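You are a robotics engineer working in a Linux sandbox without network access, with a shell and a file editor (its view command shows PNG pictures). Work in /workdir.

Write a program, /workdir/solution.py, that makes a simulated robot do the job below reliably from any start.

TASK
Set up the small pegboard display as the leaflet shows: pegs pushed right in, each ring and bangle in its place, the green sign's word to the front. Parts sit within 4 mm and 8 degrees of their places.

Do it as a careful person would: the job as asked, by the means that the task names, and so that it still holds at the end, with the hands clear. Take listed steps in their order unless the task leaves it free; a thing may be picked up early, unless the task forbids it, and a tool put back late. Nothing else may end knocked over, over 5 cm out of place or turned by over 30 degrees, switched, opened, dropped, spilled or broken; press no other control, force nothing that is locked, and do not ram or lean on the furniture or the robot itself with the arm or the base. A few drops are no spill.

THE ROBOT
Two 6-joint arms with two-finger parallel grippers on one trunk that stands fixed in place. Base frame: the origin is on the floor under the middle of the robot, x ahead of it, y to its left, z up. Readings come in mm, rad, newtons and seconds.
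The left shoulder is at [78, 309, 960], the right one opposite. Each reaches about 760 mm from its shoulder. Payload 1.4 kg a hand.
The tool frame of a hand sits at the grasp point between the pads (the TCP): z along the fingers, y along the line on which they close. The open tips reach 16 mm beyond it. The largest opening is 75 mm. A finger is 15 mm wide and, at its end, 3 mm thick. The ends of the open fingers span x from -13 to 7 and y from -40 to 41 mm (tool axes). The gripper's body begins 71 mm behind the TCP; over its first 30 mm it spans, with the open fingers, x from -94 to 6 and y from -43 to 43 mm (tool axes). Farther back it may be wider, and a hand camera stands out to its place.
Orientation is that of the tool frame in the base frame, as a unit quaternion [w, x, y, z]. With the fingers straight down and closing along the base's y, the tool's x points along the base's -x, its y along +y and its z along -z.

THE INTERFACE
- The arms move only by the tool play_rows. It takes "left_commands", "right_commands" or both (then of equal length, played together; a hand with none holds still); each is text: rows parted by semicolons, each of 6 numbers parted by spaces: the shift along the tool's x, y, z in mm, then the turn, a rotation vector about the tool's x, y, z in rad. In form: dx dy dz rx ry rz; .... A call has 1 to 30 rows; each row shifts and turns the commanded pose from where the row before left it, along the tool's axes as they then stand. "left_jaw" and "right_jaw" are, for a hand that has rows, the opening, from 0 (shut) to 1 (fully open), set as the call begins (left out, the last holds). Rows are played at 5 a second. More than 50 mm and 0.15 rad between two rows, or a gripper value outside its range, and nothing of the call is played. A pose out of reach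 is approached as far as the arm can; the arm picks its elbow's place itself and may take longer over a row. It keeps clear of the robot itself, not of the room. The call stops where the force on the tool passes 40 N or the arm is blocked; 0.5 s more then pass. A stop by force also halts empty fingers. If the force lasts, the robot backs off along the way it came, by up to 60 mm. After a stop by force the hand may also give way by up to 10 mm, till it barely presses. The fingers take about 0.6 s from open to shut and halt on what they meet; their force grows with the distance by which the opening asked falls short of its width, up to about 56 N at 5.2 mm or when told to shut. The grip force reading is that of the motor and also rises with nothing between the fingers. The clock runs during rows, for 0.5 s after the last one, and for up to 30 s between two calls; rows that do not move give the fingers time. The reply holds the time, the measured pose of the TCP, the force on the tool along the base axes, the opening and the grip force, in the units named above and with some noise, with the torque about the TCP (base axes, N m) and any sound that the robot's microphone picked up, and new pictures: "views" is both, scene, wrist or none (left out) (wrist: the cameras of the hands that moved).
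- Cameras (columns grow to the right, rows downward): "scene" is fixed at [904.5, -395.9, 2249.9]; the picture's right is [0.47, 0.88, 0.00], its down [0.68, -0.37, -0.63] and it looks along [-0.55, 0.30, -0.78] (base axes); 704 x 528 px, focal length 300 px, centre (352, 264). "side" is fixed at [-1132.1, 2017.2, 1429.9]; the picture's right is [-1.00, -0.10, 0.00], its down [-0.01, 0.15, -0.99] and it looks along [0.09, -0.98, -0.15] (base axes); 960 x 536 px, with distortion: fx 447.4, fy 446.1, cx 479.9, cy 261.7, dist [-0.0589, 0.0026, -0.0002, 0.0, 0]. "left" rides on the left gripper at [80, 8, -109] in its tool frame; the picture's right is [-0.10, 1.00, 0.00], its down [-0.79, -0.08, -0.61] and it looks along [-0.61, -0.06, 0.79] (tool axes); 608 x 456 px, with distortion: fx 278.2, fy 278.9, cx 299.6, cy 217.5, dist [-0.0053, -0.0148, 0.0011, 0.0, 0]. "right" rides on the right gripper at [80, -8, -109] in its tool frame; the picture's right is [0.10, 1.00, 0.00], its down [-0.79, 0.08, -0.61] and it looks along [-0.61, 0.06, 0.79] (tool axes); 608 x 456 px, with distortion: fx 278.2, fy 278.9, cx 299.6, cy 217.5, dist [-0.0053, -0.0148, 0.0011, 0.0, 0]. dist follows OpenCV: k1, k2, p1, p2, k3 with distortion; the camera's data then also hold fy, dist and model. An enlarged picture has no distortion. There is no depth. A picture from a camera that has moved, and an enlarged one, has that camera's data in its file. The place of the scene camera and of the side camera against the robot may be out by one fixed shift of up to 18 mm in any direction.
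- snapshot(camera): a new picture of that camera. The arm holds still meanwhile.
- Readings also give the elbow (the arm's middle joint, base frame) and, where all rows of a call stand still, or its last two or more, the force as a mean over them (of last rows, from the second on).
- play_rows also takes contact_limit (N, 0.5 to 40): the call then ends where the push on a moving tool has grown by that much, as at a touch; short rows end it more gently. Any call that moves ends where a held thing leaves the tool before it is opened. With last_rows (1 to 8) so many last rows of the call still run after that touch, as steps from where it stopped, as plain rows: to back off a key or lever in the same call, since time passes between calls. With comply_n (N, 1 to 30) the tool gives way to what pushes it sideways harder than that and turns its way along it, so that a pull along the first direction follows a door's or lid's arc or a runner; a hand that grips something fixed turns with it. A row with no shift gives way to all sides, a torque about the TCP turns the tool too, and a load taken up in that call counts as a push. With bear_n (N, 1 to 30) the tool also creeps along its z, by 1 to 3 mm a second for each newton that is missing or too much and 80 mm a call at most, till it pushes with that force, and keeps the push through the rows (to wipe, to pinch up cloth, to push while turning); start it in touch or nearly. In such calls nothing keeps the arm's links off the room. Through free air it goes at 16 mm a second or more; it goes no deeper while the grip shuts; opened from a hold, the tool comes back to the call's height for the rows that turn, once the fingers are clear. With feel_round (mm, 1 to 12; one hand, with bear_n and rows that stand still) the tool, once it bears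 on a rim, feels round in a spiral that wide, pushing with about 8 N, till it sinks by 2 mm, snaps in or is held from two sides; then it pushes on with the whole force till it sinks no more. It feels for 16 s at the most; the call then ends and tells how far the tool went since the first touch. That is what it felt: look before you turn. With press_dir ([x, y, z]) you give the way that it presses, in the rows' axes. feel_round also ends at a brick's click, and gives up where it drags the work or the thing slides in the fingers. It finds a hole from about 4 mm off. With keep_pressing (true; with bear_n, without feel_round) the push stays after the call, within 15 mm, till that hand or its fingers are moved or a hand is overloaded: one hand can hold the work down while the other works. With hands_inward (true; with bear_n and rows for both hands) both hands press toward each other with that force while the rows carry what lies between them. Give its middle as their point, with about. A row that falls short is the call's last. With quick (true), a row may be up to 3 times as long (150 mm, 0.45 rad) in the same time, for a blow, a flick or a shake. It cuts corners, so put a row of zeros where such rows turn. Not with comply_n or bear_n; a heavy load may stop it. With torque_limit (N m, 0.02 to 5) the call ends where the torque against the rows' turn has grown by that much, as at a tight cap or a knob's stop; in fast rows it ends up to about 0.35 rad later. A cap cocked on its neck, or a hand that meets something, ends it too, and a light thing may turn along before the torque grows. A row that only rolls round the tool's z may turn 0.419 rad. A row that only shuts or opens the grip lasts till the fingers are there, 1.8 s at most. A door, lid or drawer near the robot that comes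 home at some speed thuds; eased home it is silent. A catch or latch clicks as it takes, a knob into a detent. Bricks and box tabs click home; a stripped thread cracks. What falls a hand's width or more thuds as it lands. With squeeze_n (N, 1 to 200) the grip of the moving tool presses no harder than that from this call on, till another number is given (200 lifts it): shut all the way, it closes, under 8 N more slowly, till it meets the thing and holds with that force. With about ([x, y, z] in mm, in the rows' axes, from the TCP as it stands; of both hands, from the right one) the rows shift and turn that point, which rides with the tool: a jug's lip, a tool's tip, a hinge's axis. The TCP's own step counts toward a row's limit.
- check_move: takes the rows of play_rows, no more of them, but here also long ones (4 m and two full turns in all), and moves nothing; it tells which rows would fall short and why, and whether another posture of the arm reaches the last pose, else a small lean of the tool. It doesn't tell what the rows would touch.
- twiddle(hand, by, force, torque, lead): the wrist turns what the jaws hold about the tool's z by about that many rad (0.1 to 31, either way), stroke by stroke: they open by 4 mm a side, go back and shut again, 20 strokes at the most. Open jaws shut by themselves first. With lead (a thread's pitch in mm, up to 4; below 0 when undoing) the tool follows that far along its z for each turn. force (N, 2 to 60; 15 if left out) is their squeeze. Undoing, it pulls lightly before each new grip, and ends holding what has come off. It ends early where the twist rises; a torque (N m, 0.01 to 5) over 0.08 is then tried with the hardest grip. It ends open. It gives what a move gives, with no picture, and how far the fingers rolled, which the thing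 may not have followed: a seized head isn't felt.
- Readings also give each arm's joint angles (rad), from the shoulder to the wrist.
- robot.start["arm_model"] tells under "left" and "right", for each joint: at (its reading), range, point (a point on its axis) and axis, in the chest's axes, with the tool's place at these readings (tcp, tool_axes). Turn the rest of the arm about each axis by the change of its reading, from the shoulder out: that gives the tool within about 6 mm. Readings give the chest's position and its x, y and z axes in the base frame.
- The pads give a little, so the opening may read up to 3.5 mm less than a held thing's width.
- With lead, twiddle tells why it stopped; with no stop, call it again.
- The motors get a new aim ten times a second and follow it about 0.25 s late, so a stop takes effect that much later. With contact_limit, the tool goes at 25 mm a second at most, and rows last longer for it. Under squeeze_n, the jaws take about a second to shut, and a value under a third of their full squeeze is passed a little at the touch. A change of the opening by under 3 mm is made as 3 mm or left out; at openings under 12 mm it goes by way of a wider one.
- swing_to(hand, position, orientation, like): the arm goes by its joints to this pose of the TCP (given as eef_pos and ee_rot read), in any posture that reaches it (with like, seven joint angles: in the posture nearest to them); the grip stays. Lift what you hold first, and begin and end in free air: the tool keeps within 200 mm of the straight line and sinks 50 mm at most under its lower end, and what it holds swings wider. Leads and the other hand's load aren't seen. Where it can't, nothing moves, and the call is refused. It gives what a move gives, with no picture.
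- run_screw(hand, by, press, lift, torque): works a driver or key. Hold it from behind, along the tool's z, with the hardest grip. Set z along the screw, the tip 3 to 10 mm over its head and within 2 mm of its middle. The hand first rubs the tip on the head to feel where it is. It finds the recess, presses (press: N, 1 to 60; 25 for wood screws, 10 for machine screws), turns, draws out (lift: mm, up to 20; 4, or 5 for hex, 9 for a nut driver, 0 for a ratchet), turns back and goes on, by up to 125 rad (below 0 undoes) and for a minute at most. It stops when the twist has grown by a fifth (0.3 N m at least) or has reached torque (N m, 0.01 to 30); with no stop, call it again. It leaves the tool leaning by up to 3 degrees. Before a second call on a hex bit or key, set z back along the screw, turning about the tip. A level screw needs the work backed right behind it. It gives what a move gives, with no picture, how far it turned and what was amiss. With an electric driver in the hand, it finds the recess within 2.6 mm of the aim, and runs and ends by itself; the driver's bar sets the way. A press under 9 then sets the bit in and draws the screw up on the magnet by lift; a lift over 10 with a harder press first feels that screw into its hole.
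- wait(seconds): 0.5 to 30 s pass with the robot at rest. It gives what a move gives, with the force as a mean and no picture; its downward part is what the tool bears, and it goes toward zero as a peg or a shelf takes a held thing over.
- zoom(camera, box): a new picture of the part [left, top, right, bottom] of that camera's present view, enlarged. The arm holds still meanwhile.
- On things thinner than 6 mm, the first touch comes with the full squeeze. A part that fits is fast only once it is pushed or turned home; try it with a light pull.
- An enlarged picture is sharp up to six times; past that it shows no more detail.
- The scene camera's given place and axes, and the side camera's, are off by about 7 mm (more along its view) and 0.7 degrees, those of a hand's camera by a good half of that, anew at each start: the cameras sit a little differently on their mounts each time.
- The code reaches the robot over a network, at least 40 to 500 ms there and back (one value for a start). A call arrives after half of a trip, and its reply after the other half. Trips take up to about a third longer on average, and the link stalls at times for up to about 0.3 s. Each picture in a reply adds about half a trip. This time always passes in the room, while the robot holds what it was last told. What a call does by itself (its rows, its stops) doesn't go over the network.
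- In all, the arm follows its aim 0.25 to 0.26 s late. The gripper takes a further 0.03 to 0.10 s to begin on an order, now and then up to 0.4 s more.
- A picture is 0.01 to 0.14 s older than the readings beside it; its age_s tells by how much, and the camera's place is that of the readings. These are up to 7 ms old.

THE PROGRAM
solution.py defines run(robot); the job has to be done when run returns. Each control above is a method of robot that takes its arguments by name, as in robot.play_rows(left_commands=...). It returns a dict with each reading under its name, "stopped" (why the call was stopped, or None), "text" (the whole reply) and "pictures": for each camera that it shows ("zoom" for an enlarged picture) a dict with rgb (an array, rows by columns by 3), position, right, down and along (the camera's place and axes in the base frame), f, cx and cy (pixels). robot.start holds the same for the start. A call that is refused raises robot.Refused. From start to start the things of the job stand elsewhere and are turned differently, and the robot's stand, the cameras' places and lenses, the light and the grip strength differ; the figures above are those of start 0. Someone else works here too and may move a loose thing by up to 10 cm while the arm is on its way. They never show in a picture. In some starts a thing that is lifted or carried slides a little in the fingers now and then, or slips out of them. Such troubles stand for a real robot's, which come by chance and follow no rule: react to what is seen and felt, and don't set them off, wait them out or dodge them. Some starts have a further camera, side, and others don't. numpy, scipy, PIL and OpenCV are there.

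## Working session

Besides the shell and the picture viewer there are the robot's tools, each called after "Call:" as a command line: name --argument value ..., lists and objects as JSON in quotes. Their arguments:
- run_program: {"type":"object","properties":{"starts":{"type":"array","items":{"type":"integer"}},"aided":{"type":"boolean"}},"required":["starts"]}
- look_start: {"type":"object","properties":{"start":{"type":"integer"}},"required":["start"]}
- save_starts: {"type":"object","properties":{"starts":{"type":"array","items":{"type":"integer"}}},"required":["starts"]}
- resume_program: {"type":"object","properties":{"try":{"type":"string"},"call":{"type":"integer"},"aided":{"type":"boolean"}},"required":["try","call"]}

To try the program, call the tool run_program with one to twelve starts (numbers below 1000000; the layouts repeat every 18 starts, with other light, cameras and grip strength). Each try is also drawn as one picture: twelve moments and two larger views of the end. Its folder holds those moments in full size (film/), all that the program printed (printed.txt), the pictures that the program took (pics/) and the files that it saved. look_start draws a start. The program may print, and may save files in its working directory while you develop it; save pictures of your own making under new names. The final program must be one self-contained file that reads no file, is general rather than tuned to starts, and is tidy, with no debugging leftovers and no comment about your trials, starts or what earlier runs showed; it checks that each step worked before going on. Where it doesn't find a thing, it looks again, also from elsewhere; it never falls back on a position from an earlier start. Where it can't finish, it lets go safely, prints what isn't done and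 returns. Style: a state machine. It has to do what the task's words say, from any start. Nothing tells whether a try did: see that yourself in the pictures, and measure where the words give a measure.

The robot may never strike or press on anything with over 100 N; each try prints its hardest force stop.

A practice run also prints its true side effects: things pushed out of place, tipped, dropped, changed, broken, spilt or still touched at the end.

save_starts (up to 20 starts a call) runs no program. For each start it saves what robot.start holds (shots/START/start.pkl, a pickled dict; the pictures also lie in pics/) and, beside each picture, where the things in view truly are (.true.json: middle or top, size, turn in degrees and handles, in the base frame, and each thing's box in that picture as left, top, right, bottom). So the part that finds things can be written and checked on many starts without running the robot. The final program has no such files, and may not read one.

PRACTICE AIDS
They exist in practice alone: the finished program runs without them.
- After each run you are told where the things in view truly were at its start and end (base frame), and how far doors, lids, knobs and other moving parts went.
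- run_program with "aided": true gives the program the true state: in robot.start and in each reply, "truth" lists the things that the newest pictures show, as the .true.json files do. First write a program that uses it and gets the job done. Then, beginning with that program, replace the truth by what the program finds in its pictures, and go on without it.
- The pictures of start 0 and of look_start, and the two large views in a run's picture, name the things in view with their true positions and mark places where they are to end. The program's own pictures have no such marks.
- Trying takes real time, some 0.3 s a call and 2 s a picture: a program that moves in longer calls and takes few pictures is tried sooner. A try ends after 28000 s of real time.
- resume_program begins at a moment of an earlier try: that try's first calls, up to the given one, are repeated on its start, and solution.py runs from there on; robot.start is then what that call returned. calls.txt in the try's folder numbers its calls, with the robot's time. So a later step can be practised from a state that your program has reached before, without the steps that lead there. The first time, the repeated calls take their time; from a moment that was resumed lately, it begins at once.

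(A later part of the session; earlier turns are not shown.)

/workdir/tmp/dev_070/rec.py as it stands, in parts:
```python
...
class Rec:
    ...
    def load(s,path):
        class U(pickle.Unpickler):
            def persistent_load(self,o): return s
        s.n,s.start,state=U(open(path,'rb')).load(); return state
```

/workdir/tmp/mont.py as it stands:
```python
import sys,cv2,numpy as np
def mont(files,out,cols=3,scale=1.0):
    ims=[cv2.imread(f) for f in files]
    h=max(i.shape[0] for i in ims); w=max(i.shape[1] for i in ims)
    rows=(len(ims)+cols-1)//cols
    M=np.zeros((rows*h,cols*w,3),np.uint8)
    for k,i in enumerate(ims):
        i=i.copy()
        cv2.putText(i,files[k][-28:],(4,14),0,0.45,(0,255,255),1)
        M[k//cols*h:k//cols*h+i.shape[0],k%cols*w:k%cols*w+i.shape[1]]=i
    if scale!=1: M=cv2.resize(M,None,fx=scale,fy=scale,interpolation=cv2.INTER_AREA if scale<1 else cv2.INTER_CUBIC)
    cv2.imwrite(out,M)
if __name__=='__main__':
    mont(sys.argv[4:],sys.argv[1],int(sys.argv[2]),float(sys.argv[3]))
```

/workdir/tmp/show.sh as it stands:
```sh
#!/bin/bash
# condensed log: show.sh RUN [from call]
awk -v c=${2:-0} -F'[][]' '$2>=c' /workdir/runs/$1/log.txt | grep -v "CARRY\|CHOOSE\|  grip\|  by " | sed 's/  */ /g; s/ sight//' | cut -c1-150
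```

```bash
cd /workdir
sed -n 1,400p dev/plan.py
```

```text
from find import *
from collections import Counter
#BEGIN


# ---------------------------------------------------------------- the things on the bench

SEAT = shift(8.25, 0, 106.5)
PEG_HOLES = [(3, 0), (3, 2), (2, 4), (0, 0), (0, 2), (0, 4)]
BANGLE_HOLES = {"orange": (0, 0), "teal": (0, 2), "pink": (0, 4), "purple": (2, 4)}
LYING = turn("y", 90)
SHELF_PLACE = shift(-35.5, 45, -44)
RECESSES = [shift(0, y, 28.5) for y in (36, -36)]
RING_PLACE = shift(z=10.0)
SIGN_PLACE = shift(z=125.8)


def peg_place(hole):
    return pose(p=HOLES[hole]) @ shift(x=-30.5) @ LYING


def bangle_place(colour):
    return pose(p=HOLES[BANGLE_HOLES[colour]]) @ shift(-35.5, 0, -25) @ LYING


class Thing:
    """A part of the kit. It rides on its carrier, which is an arm or another thing, or lies on the bench."""

    def __init__(self, kind, T):
        self.kind, self.carrier, self.local = kind, None, T
        self.shape, self.colour = KINDS[kind][:2]
        self.family = "bangle" if self.shape is BANGLE else kind
        self.grip, self.seen, self.tried, self.visited = None, 0, Counter(), []

    @property
    def pose(self):
        return self.local if self.carrier is None else self.carrier.pose @ self.local

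    @property
    def holder(self):
        return self.carrier if isinstance(self.carrier, Arm) else None

    @property
    def toppled(self):
        return self.kind != "peg" and self.carrier is None and self.pose[2, 2] < 0.7

    @property
    def righting(self):
        """Whether the thing has fallen over, or is held as it was taken up after that."""
        return self.toppled or (self.holder is not None and self.grip in RIGHTING.get(self.family, ()))

    def put(self, T, carrier=None):
        self.carrier, self.local = carrier, T if carrier is None else inv(carrier.pose) @ T

    def held_by(self):
        """The grip as it has been measured."""
        return Grip(inv(self.local), self.grip.opening, self.grip.width, places=self.grip.places)

    def solids(self, T=None):
        T = self.pose if T is None else T
        slices = {"peg": [(0, 7.2, 39), (-35, 9, 4)], "cone": [(-14, 14, 10), (5, 11.6, 9), (19, 6.5, 5)]}
        if self.kind in slices:
            return [Can(T @ shift(z=z), (r, r, h)) for z, r, h in slices[self.kind]]
        return [(Can if isinstance(self.shape, Turned) else Box)(T, self.shape.half)]

    def screens(self):
        """Solids that follow the thing's outline closely."""
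        if self.kind == "cone":
            return [Can(self.pose @ shift(z=z), (r, r, 8)) for z, r in ((-16, 13.5), (0, 8.7), (16, 5.5))]
        if self.kind == "peg":
            return self.solids()
        if isinstance(self.shape, Turned):
            return [Can(self.pose, self.shape.half).bored(self.shape.bore)]
        return [Box(self.pose, self.shape.half - 1)]

    def balls(self, T=None):
        T = self.pose if T is None else T
        return Box(T, self.shape.half).balls(max(self.shape.half.min(), self.shape.half.max() / 7, 9.0))

    def likes(self, step=15):
        """Turns that leave the thing as it is."""
        if isinstance(self.shape, Turned):
            return np.array([turn("z", a) for a in range(0, 360, step)])
        return np.array([FLAT, turn("z", 180)] if self.kind in ("board", "shelf") else [FLAT])


class Clutter:
    """Unknown things beside the mat: a flat-topped mound, steep-sided or sloping, over a mask of the bench."""
    ORIGIN = np.array([100.0, -700.0])
    GRID = ground(100, 1100, -700, 700, 4.0, TABLE)

    def __init__(self, mask, height, slope):
        inside, outside = (cv2.distanceTransform(np.uint8(m), cv2.DIST_L2, 5) * 4 for m in (mask, ~mask))
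        self.away, self.top, self.slope = np.minimum(outside, 1e3) - inside, TABLE + height, np.radians(slope)
        self.low, self.high = np.array([0, -2e3, 0]), np.array([2e3, 2e3, self.top])

    def distance(self, points):
        cell = np.clip(((points[..., :2] - self.ORIGIN) / 4).round().astype(int), 0, np.array(self.away.shape) - 1)
        side = self.away[cell[..., 0], cell[..., 1]] * np.sin(self.slope) + (points[..., 2] - TABLE) * np.cos(self.slope)
        return np.maximum(side, points[..., 2] - self.top)


class Bench:
    """What is known of the work place. The things are listed in the order in which they are mounted."""

    def __init__(self, things, views):
        self.things = things
        self.foot, self.board, self.shelf, self.sign = (self.all(k)[0] for k in ("foot", "board", "shelf", "sign"))
        self.put_in_order()
        self.racked = B = self.board.pose
        self.rack = Box(moved(turn("z", yaw_of(B)), [*apply(B, [0, 0, -100])[:2], TABLE + 20]), (44, 63, 21))
        self.cradle = self.cradle_under([peg.pose for peg in self.all("peg")])
        mat = votes(matted, Clutter.GRID, views, self.screens()) > 0.3
        for solid in self.solids(clutter=False):
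            mat |= solid.distance(Clutter.GRID + 8 * UP) < (22 if solid.half.max() > 60 else 12)
        rest = cv2.morphologyEx(np.uint8(~mat), cv2.MORPH_OPEN, np.ones((4, 4), np.uint8))
        patches = cv2.connectedComponents(cv2.erode(1 - rest, np.ones((3, 3), np.uint8)), connectivity=4)[1]
        bench = patches == patches[tuple(np.int32((self.foot.pose[:2, 3] - Clutter.ORIGIN) / 4))]
        rest = cv2.dilate(np.uint8(bench), np.ones((3, 3), np.uint8)) == 0
        behind = Clutter.GRID[..., 0] > self.foot.pose[0, 3] + 70
        self.clutter = [Clutter(rest, 28, 90), Clutter(rest & behind, 230, 65)]

    def put_in_order(self):
        """The pegs nearest the display go first, before the upper ones hang over them."""
        pegs = sorted(self.all("peg"), key=lambda peg: -peg.pose[:2, 3] @ (1, 0.35))
        cones, rings = (sorted(self.all(kind), key=lambda thing: -thing.pose[1, 3]) for kind in ("cone", "ring"))
        self.things = [self.foot, self.board, *pegs, self.shelf, *cones, *rings, *self.all("bangle"), self.sign]

    @staticmethod
    def cradle_under(pegs):
        axis = unit(np.median([T[:3, 2] for T in pegs], 0) * [1, 1, 0])
        frame = turn("z", np.degrees(np.arctan2(axis[1], axis[0])))
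        places = apply(inv(frame), [T[:3, 3] for T in pegs])
        middle = [np.median(places[:, 0]) - 4, (places[:, 1].min() + places[:, 1].max()) / 2, TABLE + 8]
        return Box(frame @ pose(p=middle), (22, max(np.ptp(places[:, 1]) / 2 + 24, 115), 8))

    def all(self, family):
        return [t for t in self.things if t.family == family]

    def riders(self, thing):
        """The thing with all that rides on it."""
        return [thing] + [r for t in self.things if t.carrier is thing for r in self.riders(t)]

    def solids(self, *without, clutter=True):
        """All obstacles but for some things, their riders and what the hands hold."""
        skip = [r for t in list(without) + [t for t in self.things if t.holder] for r in self.riders(t)]
        found = [s for t in self.things if t not in skip for s in t.solids()]
        return found + [self.rack, self.cradle] + (self.clutter if clutter else [])

    def screens(self, *without, size=60):
        """The robot's platform and the things from some size on, which may hide something from a camera."""
        return TRUNK[:1] + [s for t in self.things if t not in without and t.shape.half.max() > size for s in t.screens()]


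# ---------------------------------------------------------------- ways to hold the things

FINGER = np.array([(6, -71), (6, 16), (-7, 16), (-21, -10), (-40, -34), (-63, -52)], float)


def section(pitch, depth):
    """Of a leaning finger: the height over the TCP and the extent of its cut at a depth above its lowest point."""
    x, _, z = apply(hand(0, pitch), np.insert(FINGER, 1, 0, axis=1)).T
    low = int(np.argmin(z))
    back = np.interp(z[low] + depth, z[low::-1], x[low::-1])
    front = np.interp(z[low] + depth, z[low:], x[low:])
    return z[low] + depth, max(back, x[low] - 16), front


class Grip:
    """A pose of the tool in a thing's frame, the opening to come with, the width to expect, and a cost."""

    def __init__(self, T, opening, width, cost=0.0, picks=True, places=True, squeeze=200):
        self.pose, self.opening, self.width, self.cost = T, opening, width, cost
        self.picks, self.places, self.squeeze = picks, places, squeeze


def pinch(point, heading, pitch, depth):
    """The tool pose whose pads are centred on a point and reach by the depth below it."""
    height, back, front = section(pitch, depth)
    return pose(p=point) @ turn("z", heading) @ shift(-(back + front) / 2, 0, -height) @ hand(0, pitch)


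def slot_depth(pitch):
    """How deep a leaning finger goes into the foot's slot before it comes near the walls."""
    return max(d for d in np.arange(3, 10, 0.25) if np.ptp(section(pitch, d)[1:]) < 15.2)


GRIPS = {
    "foot": [Grip(pinch((8.25, y, 17), h, p, slot_depth(p)), 34, 19.3, 0.6 + abs(p - 30) / 60)
             for y in (-140.3, 140.3) for h in (0, 180) for p in (0, 15, 30, 45, 52)]
    + [Grip(pinch((x, y, 11), h, p, 9), width + 12, width, abs(y) / 200 + abs(p - 30) / 60)
       for x, width in ((-31.8, 61.4), (40.1, 44.8)) for y in (0, -50, 50, -95, 95) for h in (-90, 90) for p in (15, 30, 45)],
    "board": [Grip(shift(0, y * side, 103.5) @ hand(-90 * side, p), 50, 18, (y / 35) ** 2 + abs(p - 45) / 40, side > 0)
              for side in (1, -1)
              for y, p in [(y, p) for y in (0, 12, 24, 36) for p in (30, 40, 48, 55)] + [(24, 62), (36, 62), (46, 69)]],
    "sign": [Grip(pinch((0, y * np.sign(h), 10), h, p, 12), 48, 31.5, abs(y) / 60 + abs(p - 35) / 50)
             for y in (0, -22, -44) for h in (-90, 90) for p in (0, 20, 35, 45, 52)]
    + [Grip(pinch((0, y, 22 - depth), h, p, depth), 40, 31.5, 4 - depth / 5, places=False)
       for y in (0, -56, 56) for h in (-90, 90) for p in (10, 40) for depth in (2.2, 4.5)],
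    "shelf": [Grip(pinch((0, y, 1), -90, p, 6.5), 64, 50, abs(y) / 100 + abs(p - 20) / 60, places=False)
              for y in (0, -45, 45) for p in (-15, 0, 20, 40)]
    + [Grip(pinch((0, y, 4), -90, p, 4), 57, 50, 3.0, places=False) for y in (0, -62, 62) for p in (0, 30)]
    + [Grip(shift(-8, 0, 0) @ hand(h, 90, r) @ shift(z=-8), 34, 17, abs(h) / 50, picks=False)
       for h in (0, -15, 15, -30, 30, -45, 45) for r in (-90, 90)]
    + [Grip(shift(-4, 63, 0) @ hand(h, 90, r) @ shift(z=-10), 34, 17, 1.0, picks=False)
       for h in (-75, -55, -35) for r in (-90, 90)],
    "peg": [Grip(inv(LYING) @ pinch((31.5, 0, 0), h, p, 7), 22, 9.8, abs(p) / 25 + h / 60, places=False)
            for h, p in [(0, p) for p in (-20, -10, 0, 10, 20, 30, 40)] + [(180, 10), (180, 35)]]
    + [Grip(shift(z=-34.5) @ turn("y", a) @ shift(z=-8), 30, 18, abs(a + 22) / 50, picks=False) for a in (-10, -21, -32, -43, -54)],
    "cone": [Grip(pinch((0, 0, -14.5), 0, p, 4.5), 40, 28, abs(abs(p) - 36) / 100) for p in (-42, -39, -36, -30, -20, 15, 30, 44)]
    + [Grip(pinch((0, 0, z + 3), 0, p, 3), 34, 21 - 0.54 * z, 1.5 + z / 8, places=False, squeeze=20)
       for z, p in ((-6, 44), (-6, 50), (0, 40), (0, 47), (0, 54), (6, 44), (6, 51), (6, 58), (10, 61))],
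    "ring": [Grip(pinch((0, 0, 0), 0, p, 3.2), 33, 22.7, (p + 40) / 50) for p in (-40, -38, -35, -31)]
    + [Grip(pinch((0, 0, 0), 0, p, 3.2), 36, 22.7, abs(p - 22) / 40 + max(p - 30, 0) / 10, places=False)
       for p in (-12, 0, 12, 22, 30, 37, 45)],
    "bangle": [Grip(pinch((0, y, 0), 0, p, 5), 22, 6, abs(p - 15) / 50) for y in (-34, 34) for p in (-15, 0, 15, 30, 42)],
}
# For things that have fallen over.
RIGHTING = {
    "sign": [Grip(turn("y", a) @ pinch((0, y, 6), h, p, 10), width + 16, width, abs(p - 20) / 50, places=False)
             for a, width in ((90, 44.6), (180, 31.5), (270, 44.6)) for y in (-50, 50) for h in (-90, 90) for p in (0, 20, 40)],
    "shelf": [Grip(turn("y", 180) @ g.pose, g.opening, g.width, g.cost, places=False) if g.picks else g for g in GRIPS["shelf"]],
    "cone": [Grip(shift(z=-16) @ hand(0, p) @ shift(z=-10), 40, 27.5, places=False) for p in (-69, -63, -57, 64, 70, 76)],
    "ring": [Grip(hand(0, p) @ shift(z=-12), 36, 22.7, places=False) for p in (-80, -70, 70, 80, 90)],
}
# Round things that are being righted are let go leaning on their rims, by these angles, and then fall upright.
LEANS = {"cone": (-24, -18, 18, 24), "ring": (-48, -38, 38, 48)}
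ABOVE = [(0, 0, 24), (0, 0, 58)]
BACK = [(30, 0, 0), (48, 0, 22)]


class Station:
    """Where a thing lies or is to go: its poses, and the shifts by which it leaves them, the nearest first.

    The empty hand leaves by the hovers: each goes back along the fingers, toward the robot, and up.
    A thing that is put in aslant also passes through a tilt."""

    def __init__(self, poses, way, hovers=ABOVE, costs=0.0, tilt=None):
        self.poses, self.way, self.hovers = np.reshape(poses, (-1, 4, 4)), np.array(way, float), hovers
        self.costs, self.tilts = costs + np.zeros(len(self.poses)), [] if tilt is None else [tilt]

    def stops(self, tool):
        """All poses through which a tool passes, its pose at the station first."""
        return np.array([tool, *self.backed(tool)] + [T @ tool for T in [pose(p=d) for d in self.way] + self.tilts])

    def backed(self, tool):
        """Tool poses drawn back from the thing."""
        poses = np.array([tool] * len(self.hovers))
        for T, (back, near, up) in zip(poses, self.hovers):
            T[..., :3, 3] += [-near, 0, up] - back * T[..., :3, 2]
        return poses


def lying(thing, T=None):
    """The station from which a thing is picked up."""
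    T = thing.pose if T is None else T
    if thing.kind == "peg":
        place = np.maximum(T[:3, 3], [-np.inf, -np.inf, TABLE + 9.5])
        return Station(moved(turn("z", np.degrees(np.arctan2(T[1, 2], T[0, 2]))) @ LYING, place), [20 * UP, 55 * UP])
    if thing.kind == "board":
        return Station(T @ thing.likes(), [42 * UP, 52 * UP], [(0, 0, 34), (0, 10, 50)])
    return Station(T @ thing.likes(), [20 * UP, 60 * UP])


def resting(thing, T):
    """The station at which a thing is set down at T."""
    station = lying(thing, T)
    if not thing.righting or thing.kind not in LEANS:
        return station
    rims = [(shift(np.sign(a) * thing.shape.r[0], 0, thing.shape.z[0]), a) for a in LEANS[thing.kind]]
    return Station([station.poses @ rim @ turn("y", a) @ inv(rim) for rim, a in rims], station.way)


def side_of(T):
    """1 if the display at T is turned so that the left arm reaches along its top, -1 if the right arm does."""
    return 1 if yaw_of(T) > -14 else -1


def destination(thing, T, board):
    """The station of a thing's place T in a display whose board has the given pose."""
    front, up = -board[:3, 0], board[:3, 2]
    if thing.kind == "board":
        tilt = T @ shift(z=-82) @ turn("x", -3 * side_of(T)) @ turn("y", -10) @ shift(z=117) @ inv(T)
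        return Station(T, [38 * up, 50 * up + 25 * front], [(0, 0, 32), (10, 20, 42)], tilt=tilt)
    if thing.kind == "sign":
        tilt = T @ shift(z=-4) @ turn("y", -13) @ shift(z=22) @ inv(T)
        return Station(T, [20 * up, 28 * up + 20 * front], [(0, 0, 20), (10, 6, 30)], tilt=tilt)
    poses, costs = T @ thing.likes(5 if thing.holder else 15), 0.0
    if thing.kind == "ring":
        # The ring comes from the middle of the shelf, where no peg hides the cone from the camera.
        inward = board[:3, 1] * np.sign((SHELF_PLACE - inv(board) @ T)[1, 3])
        return Station(poses, [25 * up, 26 * up + 32 * front + 22 * inward], BACK)
    if thing.family == "bangle":
        # A peg droops in its hole, and so does what hangs on it.
        poses = shift(*T[:3, 3] - UP) @ pose(rot(-0.05 * board[:3, 1])) @ shift(*-T[:3, 3]) @ poses
        poses = np.vstack([poses, poses @ turn("x", 180)])
    if thing.kind == "shelf":
        # A level hand is hard to come by, so the shelf may come down with its front edge a little higher.
        tilts, edge = np.array([0, 3, 6]), pose(board[:3, :3], T[:3, 3] - 25 * front)
        poses, costs = np.vstack([edge @ turn("y", a) @ inv(edge) @ poses for a in tilts]), np.repeat(tilts / 10, 2)
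    way = {"peg": [(22, 0), (36, 14)], "shelf": [(0, 14), (14, 45)], "cone": [(0, 9), (32, 11)],
           "bangle": [(0, 9), (52, 10)]}[thing.family]
    return Station(poses, [a * front + b * up for a, b in way], BACK, costs)


def source(bench, thing):
    """The station from which a thing is taken, and the grips for that."""
    if thing.toppled:
        return lying(thing), RIGHTING[thing.family]
    if thing.carrier is None:
        return lying(thing), [g for g in GRIPS[thing.family] if g.picks]
    return destination(thing, thing.pose, bench.board.pose), [g for g in GRIPS[thing.family] if g.places]


def stretch(q):
    """Cost of a nearly straight elbow, with which small moves turn out badly."""
    return 5 * np.maximum(1.05 - q[..., 2], 0) + 1.2 * np.maximum(1.35 - q[..., 2], 0)


def rate(arm, grips, station, solids, ease=0.0):
    """Cost of each grip (rows) at each pose of a station (columns); infinite where it cannot be used.

    With an ease of 1 no margins are left."""
    tools = station.poses[None] @ np.array([g.pose for g in grips])[:, None]
    costs = np.full(tools.shape[:2], np.inf)
    index = np.argwhere(arm.room(arm.solve(tools)) > 0.03 * (1 - ease))
    if not len(index):
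        return costs
    tools = tools[tuple(index.T)]
    stops = station.stops(tools)
    q = arm.solve(stops)
    room = arm.room(q).min(0) + 0.035 * ease
    screens = TRUNK[:1] + [solid for solid in solids if type(solid) is Box and solid.half.max() > 115]
    blind = hidden((stops[1] @ arm.mount)[:, :3, 3], station.poses[index[:, 1], :3, 3] + [-15, 0, 8], screens)
    good = (room > 0.02) & (np.abs(q - q[0]).max((0, 2)) < 0.75)
    for opening in {g.opening for g in grips}:
        alike = np.flatnonzero(good & (np.array([g.opening for g in grips])[index[:, 0]] == opening))
        for chosen in (alike[k:k + 120] for k in range(0, len(alike), 120)):
            free = arm.clearance(q[:, chosen], solids, opening, np.zeros((0, 4))) + 2.5 * ease
            tight = 2.5 / np.maximum(free[0] + 1.5, 0.1) + 4 / np.maximum(free[1:].min(0) + 1.5, 0.1)
            cost = 0.08 / room[chosen] + tight + 0.15 * np.abs(q[0, chosen, 5]) + stretch(q[0, chosen]) + blind[chosen]
            costs[tuple(index[chosen].T)] = np.where(free.min(0) > 0.5, cost, np.inf)
    return costs + station.costs + np.array([g.cost for g in grips])[:, None]


# ---------------------------------------------------------------- from hand to hand

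def ball_gap(a, r, b, s):
    """Least distance between two sets of spheres (..., n, 3)."""
    square = (a ** 2).sum(-1)[..., None] + (b ** 2).sum(-1)[..., None, :] - 2 * a @ np.swapaxes(b, -1, -2)
    return (np.sqrt(np.maximum(square, 0)) - r[:, None] - s).min((-1, -2))


def hands_gap(gap, other_gap, other):
    """Least distance between two hands with these openings; other is the second one's pose in the first one's frame."""
    a, b = hand_balls(gap), hand_balls(other_gap)
    return ball_gap(a[:, :3], a[:, 3], apply(other, b[:, :3]), b[:, 3])


def easy_postures(arm):
    """Joint angles with much room that have the tool over the middle of the bench."""
    q = np.random.default_rng(0).uniform(LOW + 0.25, HIGH - 0.25, (600000, 6)) * [0.6, 1, 1, 1, 1, 1]
    p = np.vstack([forward(arm.base, part)[:, :3, 3].copy() for part in np.split(q, 60)])
    q = q[np.all((p > [250, -170, 860]) & (p < [480, 170, 1080]), 1)]
    return q[arm.room(q) > 0.2]


def upright_postures(arm, grip, ys):
    """Joint angles that hold the board upright over the bench."""
    poses = [moved(turn("z", yaw), [x, y, z]) for x in range(320, 600, 40) for y in ys for z in (915, 945)
             for yaw in range(0, 360, 10)]
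    q = arm.solve(np.array(poses) @ grip.pose)
    return q[arm.room(q) > 0.1]


def meeting(giver, first, second, thing, solids):
    """The best way for the other hand to take a thing by the second grip: cost, the giver's posture, the thing's like."""
    taker, best = giver.other, (np.inf, None, None)
    mine, theirs = hand_balls(first.opening), hand_balls(second.opening)
    postures = upright_postures(giver, first, range(-160, 161, 40)) if thing.kind == "board" else giver.postures
    tools = forward(giver.base, postures)
    for like in thing.likes()[::2 if thing.kind == "peg" else 1]:
        rel = inv(first.pose) @ like @ second.pose
        moments = [(first.width, second.opening, rel @ shift(z=-d)) for d in (0, 12, 25, 55)]
        moments += [(first.opening, second.width, shift(z=d) @ rel) for d in (0, 12, 25, 55)]
        apart = min(hands_gap(*moment) for moment in moments)
        if apart < 2.5:
            continue
        stops = np.array([tools @ rel, tools @ rel @ shift(z=-55)])
        q = taker.solve(stops)
        room = np.minimum(taker.room(q).min(0), giver.room(giver.solve(tools @ shift(z=-55))))
        cost = 0.15 / np.maximum(room, 1e-3) + 8 / apart + (tools[:, 2, 3] - 860) / 300 + np.abs(tools[:, 0, 3] - 380) / 300
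        order = np.argsort(cost)[:150]
        order = order[(room[order] > 0.1) & (cost[order] < best[0])]
        if not len(order):
            continue
        load = thing.balls(inv(first.pose))
        free = np.minimum(giver.clearance(postures[order], solids, first.opening, load),
                          taker.clearance(q[:, order], solids, second.opening, load[:0]).min(0))
        a, r = arm_balls(giver.base, postures[order], mine)
```

```bash
cd /workdir; sed -n 400,560p dev/plan.py; cat tmp/ed.py
```

```text
        a, r = arm_balls(giver.base, postures[order], mine)
        b, s = arm_balls(taker.base, q[0, order], theirs)
        free = np.minimum(free, np.minimum(ball_gap(a[:, :10], r[:10], b, s), ball_gap(a, r, b[:, :10], s[:10])) - 15)
        if np.any(free > 22):
            k = order[np.argmax(free > 22)]
            best = (cost[k], postures[k], like)
    return best


# ---------------------------------------------------------------- planning a transfer

class Transfer:
    """Ways to bring a thing to a station: directly, from hand to hand, or by setting it down in between.

    The solids are those of the moment; later are those that will be there when it goes on from a rest."""

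    def __init__(self, bench, arms, thing, goal, later=None, ease=0.0, final=True):
        self.bench, self.arms, self.thing, self.goal, self.ease, self.final = bench, arms, thing, goal, ease, final
        self.solids = bench.solids(thing)
        self.later = self.solids if later is None else later
        self.known = {}

    def placing(self, arm, grips):
        return np.where([[g.places or not self.final] for g in grips], rate(arm, grips, self.goal, self.later, self.ease), np.inf)

    def handing(self, arm, grip):
        """The best handover to a grip that places the thing: cost, the giver's posture, the taker's grip, its like."""
        seconds = [g for g in GRIPS[self.thing.family] if (self.thing.righting if g.picks else self.final)]
        if arm not in self.known:
            self.known[arm] = self.placing(arm.other, seconds).min(1) + self.wear(arm.other, seconds) if seconds else []
        costs, best = self.known[arm], (np.inf, None, None, None)
        for k in np.argsort(costs):
            if costs[k] + 1.5 < best[0]:
                cost, posture, like = meeting(arm, grip, seconds[k], self.thing, self.later)
                if cost + costs[k] < best[0]:
                    best = (cost + costs[k], posture, seconds[k], like)
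        return best

    def wear(self, arm, grips):
        """Grips that have been tried on the thing give way to others."""
        return np.array([0.5 * self.thing.tried[arm, grip] for grip in grips])

    def onward(self, arm, grips, spent):
        """Cost of finishing from each grip without setting the thing down; hopeless ones are left out."""
        costs = self.placing(arm, grips).min(1)
        for k in np.argsort(spent):
            if np.isinf(costs[k]) and spent[k] + 3 < np.min(spent + costs):
                costs[k] = self.handing(arm, grips[k])[0] + 1
        return costs

    def going_on(self, poses, solids):
        """For each of some poses on the bench: the cost of taking the thing up there, and that of also mounting it."""
        stations, grips = [lying(self.thing, T) for T in poses], [g for g in GRIPS[self.thing.family] if g.picks]
        station = Station([s.poses for s in stations], stations[0].way, stations[0].hovers)
        picks = [rate(arm, grips, station, solids).reshape(len(grips), len(poses), -1).min(2) for arm in self.arms]
        whole = [costs + self.onward(arm, grips, costs.min(1))[:, None] for arm, costs in zip(self.arms, picks)]
        return np.min(picks, (0, 1)), np.min(whole, (0, 1))

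    def by_rest(self, keep_out=None):
        """The transfer to a free place on the bench; each place has the cost of going on from there.

        A place from which it cannot go on, or at which it cannot stay, may still bring it nearer to a good one.
        Places at which it has been before give way to others."""
        thing, foot = self.thing, self.bench.foot.pose
        spots = free_spots(thing, self.solids + self.later + (keep_out or []), foot)
        if not spots:
            raise Trouble("there is no free place for the %s" % thing.kind)

        def distances(poses, places):
            return np.linalg.norm(np.array(poses)[:, None, :3, 3] - np.reshape(places, (-1, 3)), axis=2)

        def staleness(poses):
            return 3.0 * np.sum(distances(poses, thing.visited) < 35, 1)

        def detour(poses, costs):
            return 7 + staleness(poses) + np.min(costs + distances(poses, np.array(spots)[:, :3, 3]) / 60, 1)

        picks, costs = self.going_on(spots, self.later)
        costs = np.minimum(costs + staleness(spots), picks + detour(spots, np.minimum(costs + staleness(spots), 25)))
        if keep_out:
            passing = free_spots(thing, self.solids, foot)
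            spots, costs = spots + passing, np.r_[costs, self.going_on(passing, self.solids)[0] + detour(passing, costs)]
        stations = [resting(thing, T) for T in spots]
        rests = Station([s.poses for s in stations], stations[0].way, stations[0].hovers, np.repeat(costs, len(stations[0].poses)))
        return Transfer(self.bench, self.arms, thing, rests, ease=self.ease, final=False)

    def can_take(self):
        start, grips = source(self.bench, self.thing)
        return any(np.isfinite(rate(arm, grips, start, self.solids, self.ease).min()) for arm in self.arms)

    def pick(self):
        """The best first grip: cost, arm, grip and the number of the thing's pose."""
        (start, grips), best = source(self.bench, self.thing), (np.inf, None, None, None)
        for arm in self.arms:
            picks = rate(arm, grips, start, self.solids, self.ease)
            spent = picks.min(1) + self.wear(arm, grips)
            if np.isinf(spent.min()) or any(t.holder is arm for t in self.bench.things):
                continue
            costs = spent + self.onward(arm, grips, spent)
            k = int(np.argmin(costs))
            if costs[k] < best[0]:
                best = (costs[k], arm, grips[k], int(picks[k].argmin()))
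        return best


def free_spots(thing, solids, foot):
    """Poses on the free mat, spread over the part of the bench that the arms reach."""
    way, height = (LYING, 9.0) if thing.kind == "peg" else (FLAT, KINDS[thing.kind][2][0][1])
    yaws = {"sign": (90, 65, 115, 0, 180), "shelf": (90, 45, 135, 0), "peg": (0,)}.get(thing.kind, (0,))
    grid = ground(230, 720, -460, 480, 14.0, TABLE + height).reshape(-1, 3)
    spots = []
    for yaw in yaws:
        balls = thing.balls(turn("z", yaw) @ way)
        free = least_distance(grid[:, None] + balls[:, :3], balls[:, 3], solids)
        ahead = Box(foot @ shift(x=-160), (110, 130, 100)).distance(grid) < 0
        cost = np.where(free > 9, 40 / np.maximum(free, 1) + ahead + np.linalg.norm(grid - thing.pose[:3, 3], axis=1) / 500, np.inf)
        for _ in range(100 // len(yaws)):
            k = int(np.argmin(cost))
            if np.isinf(cost[k]):
                break
            spots.append(moved(turn("z", yaw) @ way, grid[k]))
            cost[np.linalg.norm(grid - grid[k], axis=1) < 41] = np.inf
    return sorted(spots, key=lambda T: T[1, 3])


# ---------------------------------------------------------------- where the foot has to stand

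RIM = np.array([(x, y, 0) for x in np.linspace(-62.5, 62.5, 9) for y in np.linspace(-150, 150, 21)
                if abs(x) > 62 or abs(y) > 149])
# The cost of moving a thing aside, and the cost of taking it up from which on it counts as shut in.
BOTHER, SHUT_IN = {"sign": 2.5, "shelf": 2.0, "peg": 5.0}, 3.5


def spot_of(T):
    return np.array([T[0, 3], T[1, 3], yaw_of(T)])


def standing(spots):
    """Poses of the foot at spots (x, y, yaw in degrees)."""
    x, y, a = np.moveaxis(np.asarray(spots, float), -1, 0)
    c, s, o = np.cos(np.radians(a)), np.sin(np.radians(a)), 0 * a
    return np.stack([c, -s, o, x, s, c, o, y, o, o, o + 1, o + TABLE + 17, o, o, o, o + 1], -1).reshape(a.shape + (4, 4))


def spot_gap(a, b):
    return np.r_[b[:2] - a[:2], (b[2] - a[2] + 180) % 360 - 180]


def sweep(a, b):
    """Spots on the straight way from a to b, both included."""
    way = spot_gap(a, b)
    return a + np.linspace(0, way, int(max(np.linalg.norm(way[:2]) / 8, abs(way[2]) / 3)) + 2)


def drifted(F):
    """Where the foot may get to while the board is worked into its slot."""
    return F @ shift(-11, 8 * side_of(F)) @ turn("z", 1.5 * side_of(F))


def display(bench, F):
    """The things in the leaflet's order, each with its place when the foot stands at F."""
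def sub(f,*pairs):
    p='/workdir/dev/'+f; s=open(p).read()
    for a,b in zip(pairs[::2],pairs[1::2]):
        assert s.count(a)==1,(s.count(a),a)
        s=s.replace(a,b)
    open(p,'w').write(s)
def cut(f,a,b,new):
    p='/workdir/dev/'+f; s=open(p).read(); i=s.index(a); j=s.index(b,i+1) if b else len(s)
    open(p,'w').write(s[:i]+new+s[j:])
```

```bash
cd /workdir; f(){ n=$(grep "TROUBLE" runs/$1/log.txt | sed -n "$2p" | awk -F'[][]' '{print $2}'); bash tmp/show.sh $1 $((n-$4)) | head -$3 | cut -c1-125; echo; }; f 071_start130 1 22 22; f 071_start130 2 22 25; f 071_start132 1 26 45
```

```text
[847] settle 1.10 in 10
[852] cone held sup 0.84/0.84 n 74 d [-0.4 -0.1 1.4] [-0.3 0.2 0.3] err [ 1.8 1.3 -1.3]
[852] PLACE cone 1566s
[856] cone held sup 0.92/0.92 n 76 d [1.4 0.1 1. ] [ 0.4 -0.1 -0.4] err [-0.4 0.5 -0. ]
[859] cone held sup 0.97/0.97 n 77 d [ 0.2 -0. -0.1] [ 0.8 -0.1 -0.8] err [-0.7 -0.2 0.4]
[865] settle 3.54 in 5
[865] TROUBLE the cone does not come down to its place ['place', 'lower']
[865] RECOVER cone 1589s
[870] cone held sup 0.97/0.97 n 76 d [-0. 0.2 0.2] [ 0.3 -0.1 -0.3] err [-0.5 -0. 1.1]
[870] PLACE cone 1598s
[873] cone held sup 1.00/1.00 n 76 d [-0.1 -0.1 0.4] [-0.1 -0.1 0.1] err [ 2.2 -0.2 0.9]
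[876] cone held sup 1.00/1.00 n 77 d [-0. 0.1 0. ] [ 0. -0.1 -0. ] err [ 0.5 -0.8 0.8]
[878] settle 1.01 in 2
[880] cone held sup 1.00/1.00 n 77 d [-0. 0. 0.1] [ 0. -0.1 -0. ] err [-0.5 -0. 1.2]
[890] settle 0.65 in 9
[893] settle 1.40 in 3
[899] cone sup 0.95/0.91 n 118 d [ 0.6 -1. 0.8] [-0.2 0.3 0. ] err [ 0.3 -0. 0.8]
[899] PICK cone 1629s
[904] cone sup 0.91/0.41 n 54 d [-1.2 -0.6 0.2] [ 0. 0. -0.] err [-0.9 -0.6 1. ]
[907] cone sup 0.98/0.94 n 51 d [0.2 0.3 0.7] [ 0.2 0. -0.1] err [-0.7 -0.4 1.7]
[914] settle 1.19 in 6
[919] cone held sup 0.67/0.67 n 33 d [ 0.7 0.4 -1. ] [-0.1 -0.9 -0.2] err [-0.6 -0.5 2.9]

[1032] settle 0.85 in 3
[1034] board sup 0.93/0.93 n 73 d [ 0.4 0.4 -0.3] [ 0. 0. -0.] err [ 1.8 -0.2 -1.3]
[1034] shelf sup 0.90/0.96 n 102 d [-0.1 0.1 0.4] [ 0.1 -0. 0. ] err [ 0.9 -0.5 -0.1]
[1034] cone FAILED sup 0.00/1.00 n 22 d [ 0.2 -0.1 0.2] [-1. 1. 0.] err [ 1.2 -0.7 0.9]
[1034] ring held sup 0.76/0.88 n 112 d [-0.9 -0.2 1.2] [-0.2 0.3 -0.1] err [ 1.9 -0.1 -2. ]
[1035] settle 0.40 in 0
[1047] settle 0.94 in 12
[1056] settle 3.42 in 9
[1056] TROUBLE the ring does not come down to its place ['place', 'lower']
[1056] RECOVER ring 1813s
[1061] settle 0.94 in 3
[1064] ring held sup 0.83/0.95 n 114 d [ 0.1 0. -0.1] [-0.4 0.5 -0.3] err [ 0.2 -1.8 -1.7]
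[1064] PLACE ring 1822s
[1067] board sup 0.90/0.97 n 58 d [-1.3 -1.9 0.2] [ 0.1 -0.2 -0.2] err [ 0.5 -2. -1.1]
[1067] shelf sup 0.93/0.97 n 179 d [-0. -0.2 -0.5] [ 0.4 -0.8 -0.1] err [-0.2 -2.4 -0.5]
[1067] cone sup 1.00/0.72 n 40 d [-0.6 2. 0.3] [0. 1.1 0. ] err [-0.1 -2.7 0.6]
[1067] ring held sup 0.89/0.85 n 110 d [ 0. -0. 0.1] [-0.2 0.4 -0.2] err [ 0.2 -2.2 -1. ]
[1070] board sup 0.82/0.82 n 84 d [ 1.4 1.7 -0. ] [-0.2 0.1 0.2] err [ 1.9 -0.4 -1.1]
[1070] shelf sup 0.89/0.96 n 104 d [0. 0.3 0.5] [-0.3 0.5 0. ] err [ 1. -0.8 -0. ]
[1070] cone FAILED sup 0.00/0.00 n 0 d [0. 0. 0.] [0. 0. 0.] err [ 1.3 -0.9 1. ]
[1070] ring held sup 0.70/0.98 n 113 d [ 0.6 0.2 -0.9] [ 0.2 -0.9 0.1] err [ 1.1 -0.8 -0.3]
[1074] settle 1.12 in 4

[94] foot sup 1.00/1.00 n 214 d [ 1.6 1.6 -0.7] [-0.1 -0.2 0. ] err [ 1.9 -2. -0.7]
[94] foot [492.67 48.3 15.54] goal [492. 46.88 16. ]
[94] PREPARE board 388s
[94] PICK board 388s
[99] board sup 0.84/0.86 n 582 d [-0.5 2.6 0.6] [0.1 0.1 0. ] err [-0.7 2.4 0.8]
[102] board sup 0.83/0.86 n 571 d [ 0.1 -0.3 -0.3] [ 0. -0. -0.1] err [-0.5 2.1 0.5]
[105] settle 0.36 in 2
[110] PLACE board 414s
[115] foot sup 0.88/0.99 n 208 d [-1.6 5.5 -0.9] [-0.2 0. -0.1] err [ 0.2 3.5 -1.6]
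[115] board held sup 0.92/0.92 n 383 d [ 1. 0. -0.9] [ 0.3 -0. -0.4] err [-0.3 0.9 -0.7]
[118] foot sup 0.99/1.00 n 173 d [ 0.3 -1.8 0.7] [ 0.4 -0.3 0.2] err [ 0.6 1.7 -1. ]
[118] board held sup 0.89/0.89 n 442 d [-0.7 -0.7 0.6] [ 0. -0. 0.] err [-0.8 0.3 -1.1]
[122] settle 1.06 in 3
[136] foot sup 0.85/0.90 n 165 d [-15.4 22.6 -0.7] [0.4 0.1 1.6] err [-4.3 18. -1.7]
[136] board held sup 0.89/0.92 n 439 d [ 1.9 -0.8 0.3] [-0.1 0.2 -0.2] err [ 0.1 0.6 -1.2]
[136] TROUBLE the board has not gone into the slot ['place', 'sink_board']
[136] RECOVER board 478s
[138] TROUBLE the left arm was held up ['recover', 'withdraw', 'move']
[138] RECOVER board 485s
[141] PLACE board 489s
[149] foot sup 0.99/0.99 n 209 d [-2.9 7.7 -0.6] [-0.2 0.2 -1. ] err [ 0.6 3.7 -2.2]
[149] board held sup 0.91/0.92 n 365 d [-2.4 0.9 1.9] [-0.1 -1.8 -0.1] err [-0.9 1.4 -1.1]
[152] foot sup 0.95/0.97 n 224 d [ 0.1 -2.5 0.7] [ 0.3 -0. 0.2] err [ 0.8 1.2 -1.6]
[152] board held sup 0.89/0.87 n 426 d [-0.6 -0.5 0.1] [ 0.1 -0.2 0.1] err [ 0. 1.7 -0.7]
[161] settle 0.93 in 9
[163] foot sup 0.95/0.99 n 186 d [ 0.3 -0.2 0.6] [ 0.1 -0.2 0. ] err [ 1.1 1. -1. ]
```

```bash
cd /workdir; export OMP_NUM_THREADS=1 OPENBLAS_NUM_THREADS=1; python - <<'E'
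import pickle
for e in pickle.load(open('runs/071_start132/log.pkl','rb')):
    if e['r'].get('truth') and 115<=e['n']<=170:
        print(e['n'],[(t['name'][:9],t['centre'],t['yaw'],t.get('tilt')) for t in e['r']['truth'] if t['name'] in('display foot','small pegboard')])
E
grep -n "^\[13[6-9]\]\|^\[14[0-2]\]" runs/071_start132/log.txt | cut -c1-260; python tmp/mont.py tmp/m.png 2 1 runs/071_start132/s0118.jpg runs/071_start132/s0136.jpg
```

```text
115 [('display f', [497.0, 58.0, 757.0], -73.0, 0), ('small peg', [482.0, 51.0, 917.0], -73.0, 1)]
116 [('display f', [497.0, 58.0, 757.0], -73.0, 0), ('small peg', [501.0, 61.0, 902.0], -74.0, 0)]
117 [('display f', [497.0, 58.0, 757.0], -73.0, 0), ('small peg', [502.0, 62.0, 903.0], -74.0, 0)]
118 [('display f', [497.0, 58.0, 757.0], -73.0, 0), ('small peg', [502.0, 62.0, 903.0], -74.0, 0)]
119 [('display f', [497.0, 58.0, 757.0], -73.0, 0), ('small peg', [493.0, 58.0, 907.0], -73.0, 12)]
120 [('display f', [497.0, 58.0, 757.0], -73.0, 0), ('small peg', [491.0, 58.0, 905.0], -73.0, 12)]
121 [('display f', [497.0, 58.0, 757.0], -73.0, 0), ('small peg', [491.0, 58.0, 905.0], -73.0, 11)]
122 [('display f', [497.0, 58.0, 757.0], -73.0, 0), ('small peg', [489.0, 59.0, 904.0], -73.0, 11)]
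123 [('display f', [497.0, 58.0, 757.0], -73.0, 0), ('small peg', [492.0, 57.0, 896.0], -73.0, 12)]
124 [('display f', [497.0, 58.0, 757.0], -73.0, 0), ('small peg', [485.0, 60.0, 893.0], -73.0, 11)]
125 [('display f', [495.0, 59.0, 757.0], -73.0, 0), ('small peg', [484.0, 62.0, 891.0], -73.0, 9)]
126 [('display f', [494.0, 60.0, 757.0], -73.0, 0), ('small peg', [490.0, 65.0, 891.0], -73.0, 6)]
127 [('display f', [493.0, 60.0, 757.0], -72.0, 0), ('small peg', [493.0, 66.0, 888.0], -73.0, 4)]
128 [('display f', [487.0, 64.0, 757.0], -72.0, 0), ('small peg', [494.0, 70.0, 882.0], -72.0, 1)]
129 [('display f', [486.0, 65.0, 757.0], -72.0, 0), ('small peg', [494.0, 70.0, 879.0], -72.0, 1)]
130 [('display f', [485.0, 65.0, 757.0], -72.0, 0), ('small peg', [493.0, 69.0, 875.0], -72.0, 1)]
131 [('display f', [484.0, 65.0, 757.0], -72.0, 0), ('small peg', [494.0, 68.0, 872.0], -72.0, 1)]
132 [('display f', [484.0, 65.0, 757.0], -72.0, 0), ('small peg', [494.0, 68.0, 872.0], -72.0, 1)]
133 [('display f', [486.0, 64.0, 757.0], -72.0, 0), ('small peg', [495.0, 65.0, 864.0], -72.0, 1)]
134 [('display f', [486.0, 64.0, 757.0], -72.0, 0), ('small peg', [495.0, 66.0, 864.0], -72.0, 1)]
135 [('display f', [486.0, 64.0, 757.0], -72.0, 0), ('small peg', [495.0, 66.0, 864.0], -72.0, 1)]
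136 [('display f', [486.0, 64.0, 757.0], -72.0, 0), ('small peg', [495.0, 66.0, 864.0], -72.0, 1)]
137 [('display f', [486.0, 64.0, 757.0], -72.0, 0), ('small peg', [495.0, 66.0, 864.0], -72.0, 1)]
138 [('display f', [484.0, 72.0, 757.0], -73.0, 0), ('small peg', [494.0, 71.0, 869.0], -73.0, 2)]
139 [('display f', [484.0, 72.0, 757.0], -73.0, 0), ('small peg', [494.0, 71.0, 869.0], -73.0, 2)]
140 [('display f', [484.0, 72.0, 757.0], -73.0, 0), ('small peg', [494.0, 71.0, 869.0], -73.0, 2)]
141 [('display f', [484.0, 72.0, 757.0], -73.0, 0), ('small peg', [494.0, 71.0, 869.0], -73.0, 2)]
142 [('display f', [484.0, 72.0, 757.0], -73.0, 0), ('small peg', [494.0, 71.0, 869.0], -73.0, 2)]
143 [('display f', [479.0, 79.0, 760.0], -73.0, 1), ('small peg', [491.0, 76.0, 878.0], -73.0, 4)]
144 [('display f', [478.0, 86.0, 757.0], -73.0, 0), ('small peg', [490.0, 79.0, 896.0], -73.0, 5)]
145 [('display f', [478.0, 86.0, 757.0], -73.0, 0), ('small peg', [497.0, 76.0, 924.0], -72.0, 3)]
146 [('display f', [478.0, 86.0, 757.0], -73.0, 0), ('small peg', [469.0, 65.0, 928.0], -72.0, 4)]
147 [('display f', [478.0, 86.0, 757.0], -73.0, 0), ('small peg', [469.0, 65.0, 928.0], -72.0, 4)]
148 [('display f', [478.0, 86.0, 757.0], -73.0, 0), ('small peg', [469.0, 65.0, 928.0], -72.0, 4)]
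149 [('display f', [478.0, 86.0, 757.0], -73.0, 0), ('small peg', [469.0, 65.0, 928.0], -72.0, 4)]
150 [('display f', [478.0, 86.0, 757.0], -73.0, 0), ('small peg', [482.0, 86.0, 909.0], -73.0, 1)]
151 [('display f', [478.0, 86.0, 757.0], -73.0, 0), ('small peg', [482.0, 86.0, 909.0], -73.0, 1)]
152 [('display f', [478.0, 86.0, 757.0], -73.0, 0), ('small peg', [482.0, 86.0, 909.0], -73.0, 1)]
153 [('display f', [478.0, 86.0, 757.0], -73.0, 0), ('small peg', [486.0, 85.0, 906.0], -73.0, 1)]
154 [('display f', [478.0, 86.0, 757.0], -73.0, 0), ('small peg', [485.0, 85.0, 902.0], -73.0, 1)]
155 [('display f', [478.0, 86.0, 757.0], -73.0, 0), ('small peg', [486.0, 86.0, 903.0], -73.0, 1)]
156 [('display f', [478.0, 86.0, 757.0], -73.0, 0), ('small peg', [486.0, 86.0, 903.0], -73.0, 1)]
157 [('display f', [478.0, 86.0, 757.0], -73.0, 0), ('small peg', [487.0, 87.0, 903.0], -73.0, 1)]
158 [('display f', [478.0, 86.0, 757.0], -73.0, 0), ('small peg', [488.0, 89.0, 903.0], -72.0, 1)]
159 [('display f', [478.0, 86.0, 757.0], -73.0, 0), ('small peg', [486.0, 85.0, 901.0], -73.0, 1)]
160 [('display f', [478.0, 86.0, 757.0], -73.0, 0), ('small peg', [487.0, 87.0, 902.0], -73.0, 0)]
161 [('display f', [478.0, 86.0, 757.0], -73.0, 0), ('small peg', [488.0, 88.0, 901.0], -72.0, 0)]
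162 [('display f', [478.0, 86.0, 757.0], -73.0, 0), ('small peg', [488.0, 88.0, 901.0], -72.0, 0)]
163 [('display f', [478.0, 86.0, 757.0], -73.0, 0), ('small peg', [488.0, 88.0, 901.0], -72.0, 0)]
164 [('display f', [478.0, 86.0, 757.0], -73.0, 0), ('small peg', [475.0, 81.0, 908.0], -73.0, 11)]
165 [('display f', [478.0, 86.0, 757.0], -73.0, 0), ('small peg', [473.0, 82.0, 907.0], -73.0, 11)]
166 [('display f', [478.0, 86.0, 757.0], -73.0, 0), ('small peg', [472.0, 82.0, 906.0], -73.0, 11)]
167 [('display f', [478.0, 86.0, 757.0], -73.0, 0), ('small peg', [469.0, 83.0, 902.0], -72.0, 11)]
168 [('display f', [478.0, 86.0, 757.0], -73.0, 0), ('small peg', [470.0, 83.0, 903.0], -73.0, 11)]
169 [('display f', [478.0, 86.0, 757.0], -73.0, 0), ('small peg', [470.0, 83.0, 903.0], -73.0, 11)]
170 [('display f', [478.0, 86.0, 757.0], -73.0, 0), ('small peg', [472.0, 83.0, 894.0], -72.0, 12)]
27:[136]   sight foot   sup 0.85/0.90 n 165 d [-15.4  22.6  -0.7] [0.4 0.1 1.6] err [-4.3 18.  -1.7]
28:[136]   sight board held  sup 0.89/0.92 n 439 d [ 1.9 -0.8  0.3] [-0.1  0.2 -0.2] err [ 0.1  0.6 -1.2]
29:[136]   TROUBLE the board has not gone into the slot ['place', 'sink_board']
30:[136] RECOVER board 478s
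31:[138]   TROUBLE the left arm was held up ['recover', 'withdraw', 'move']
32:[138] RECOVER board 485s
33:[139] CARRY board 487s
34:[141] PLACE board 489s
```

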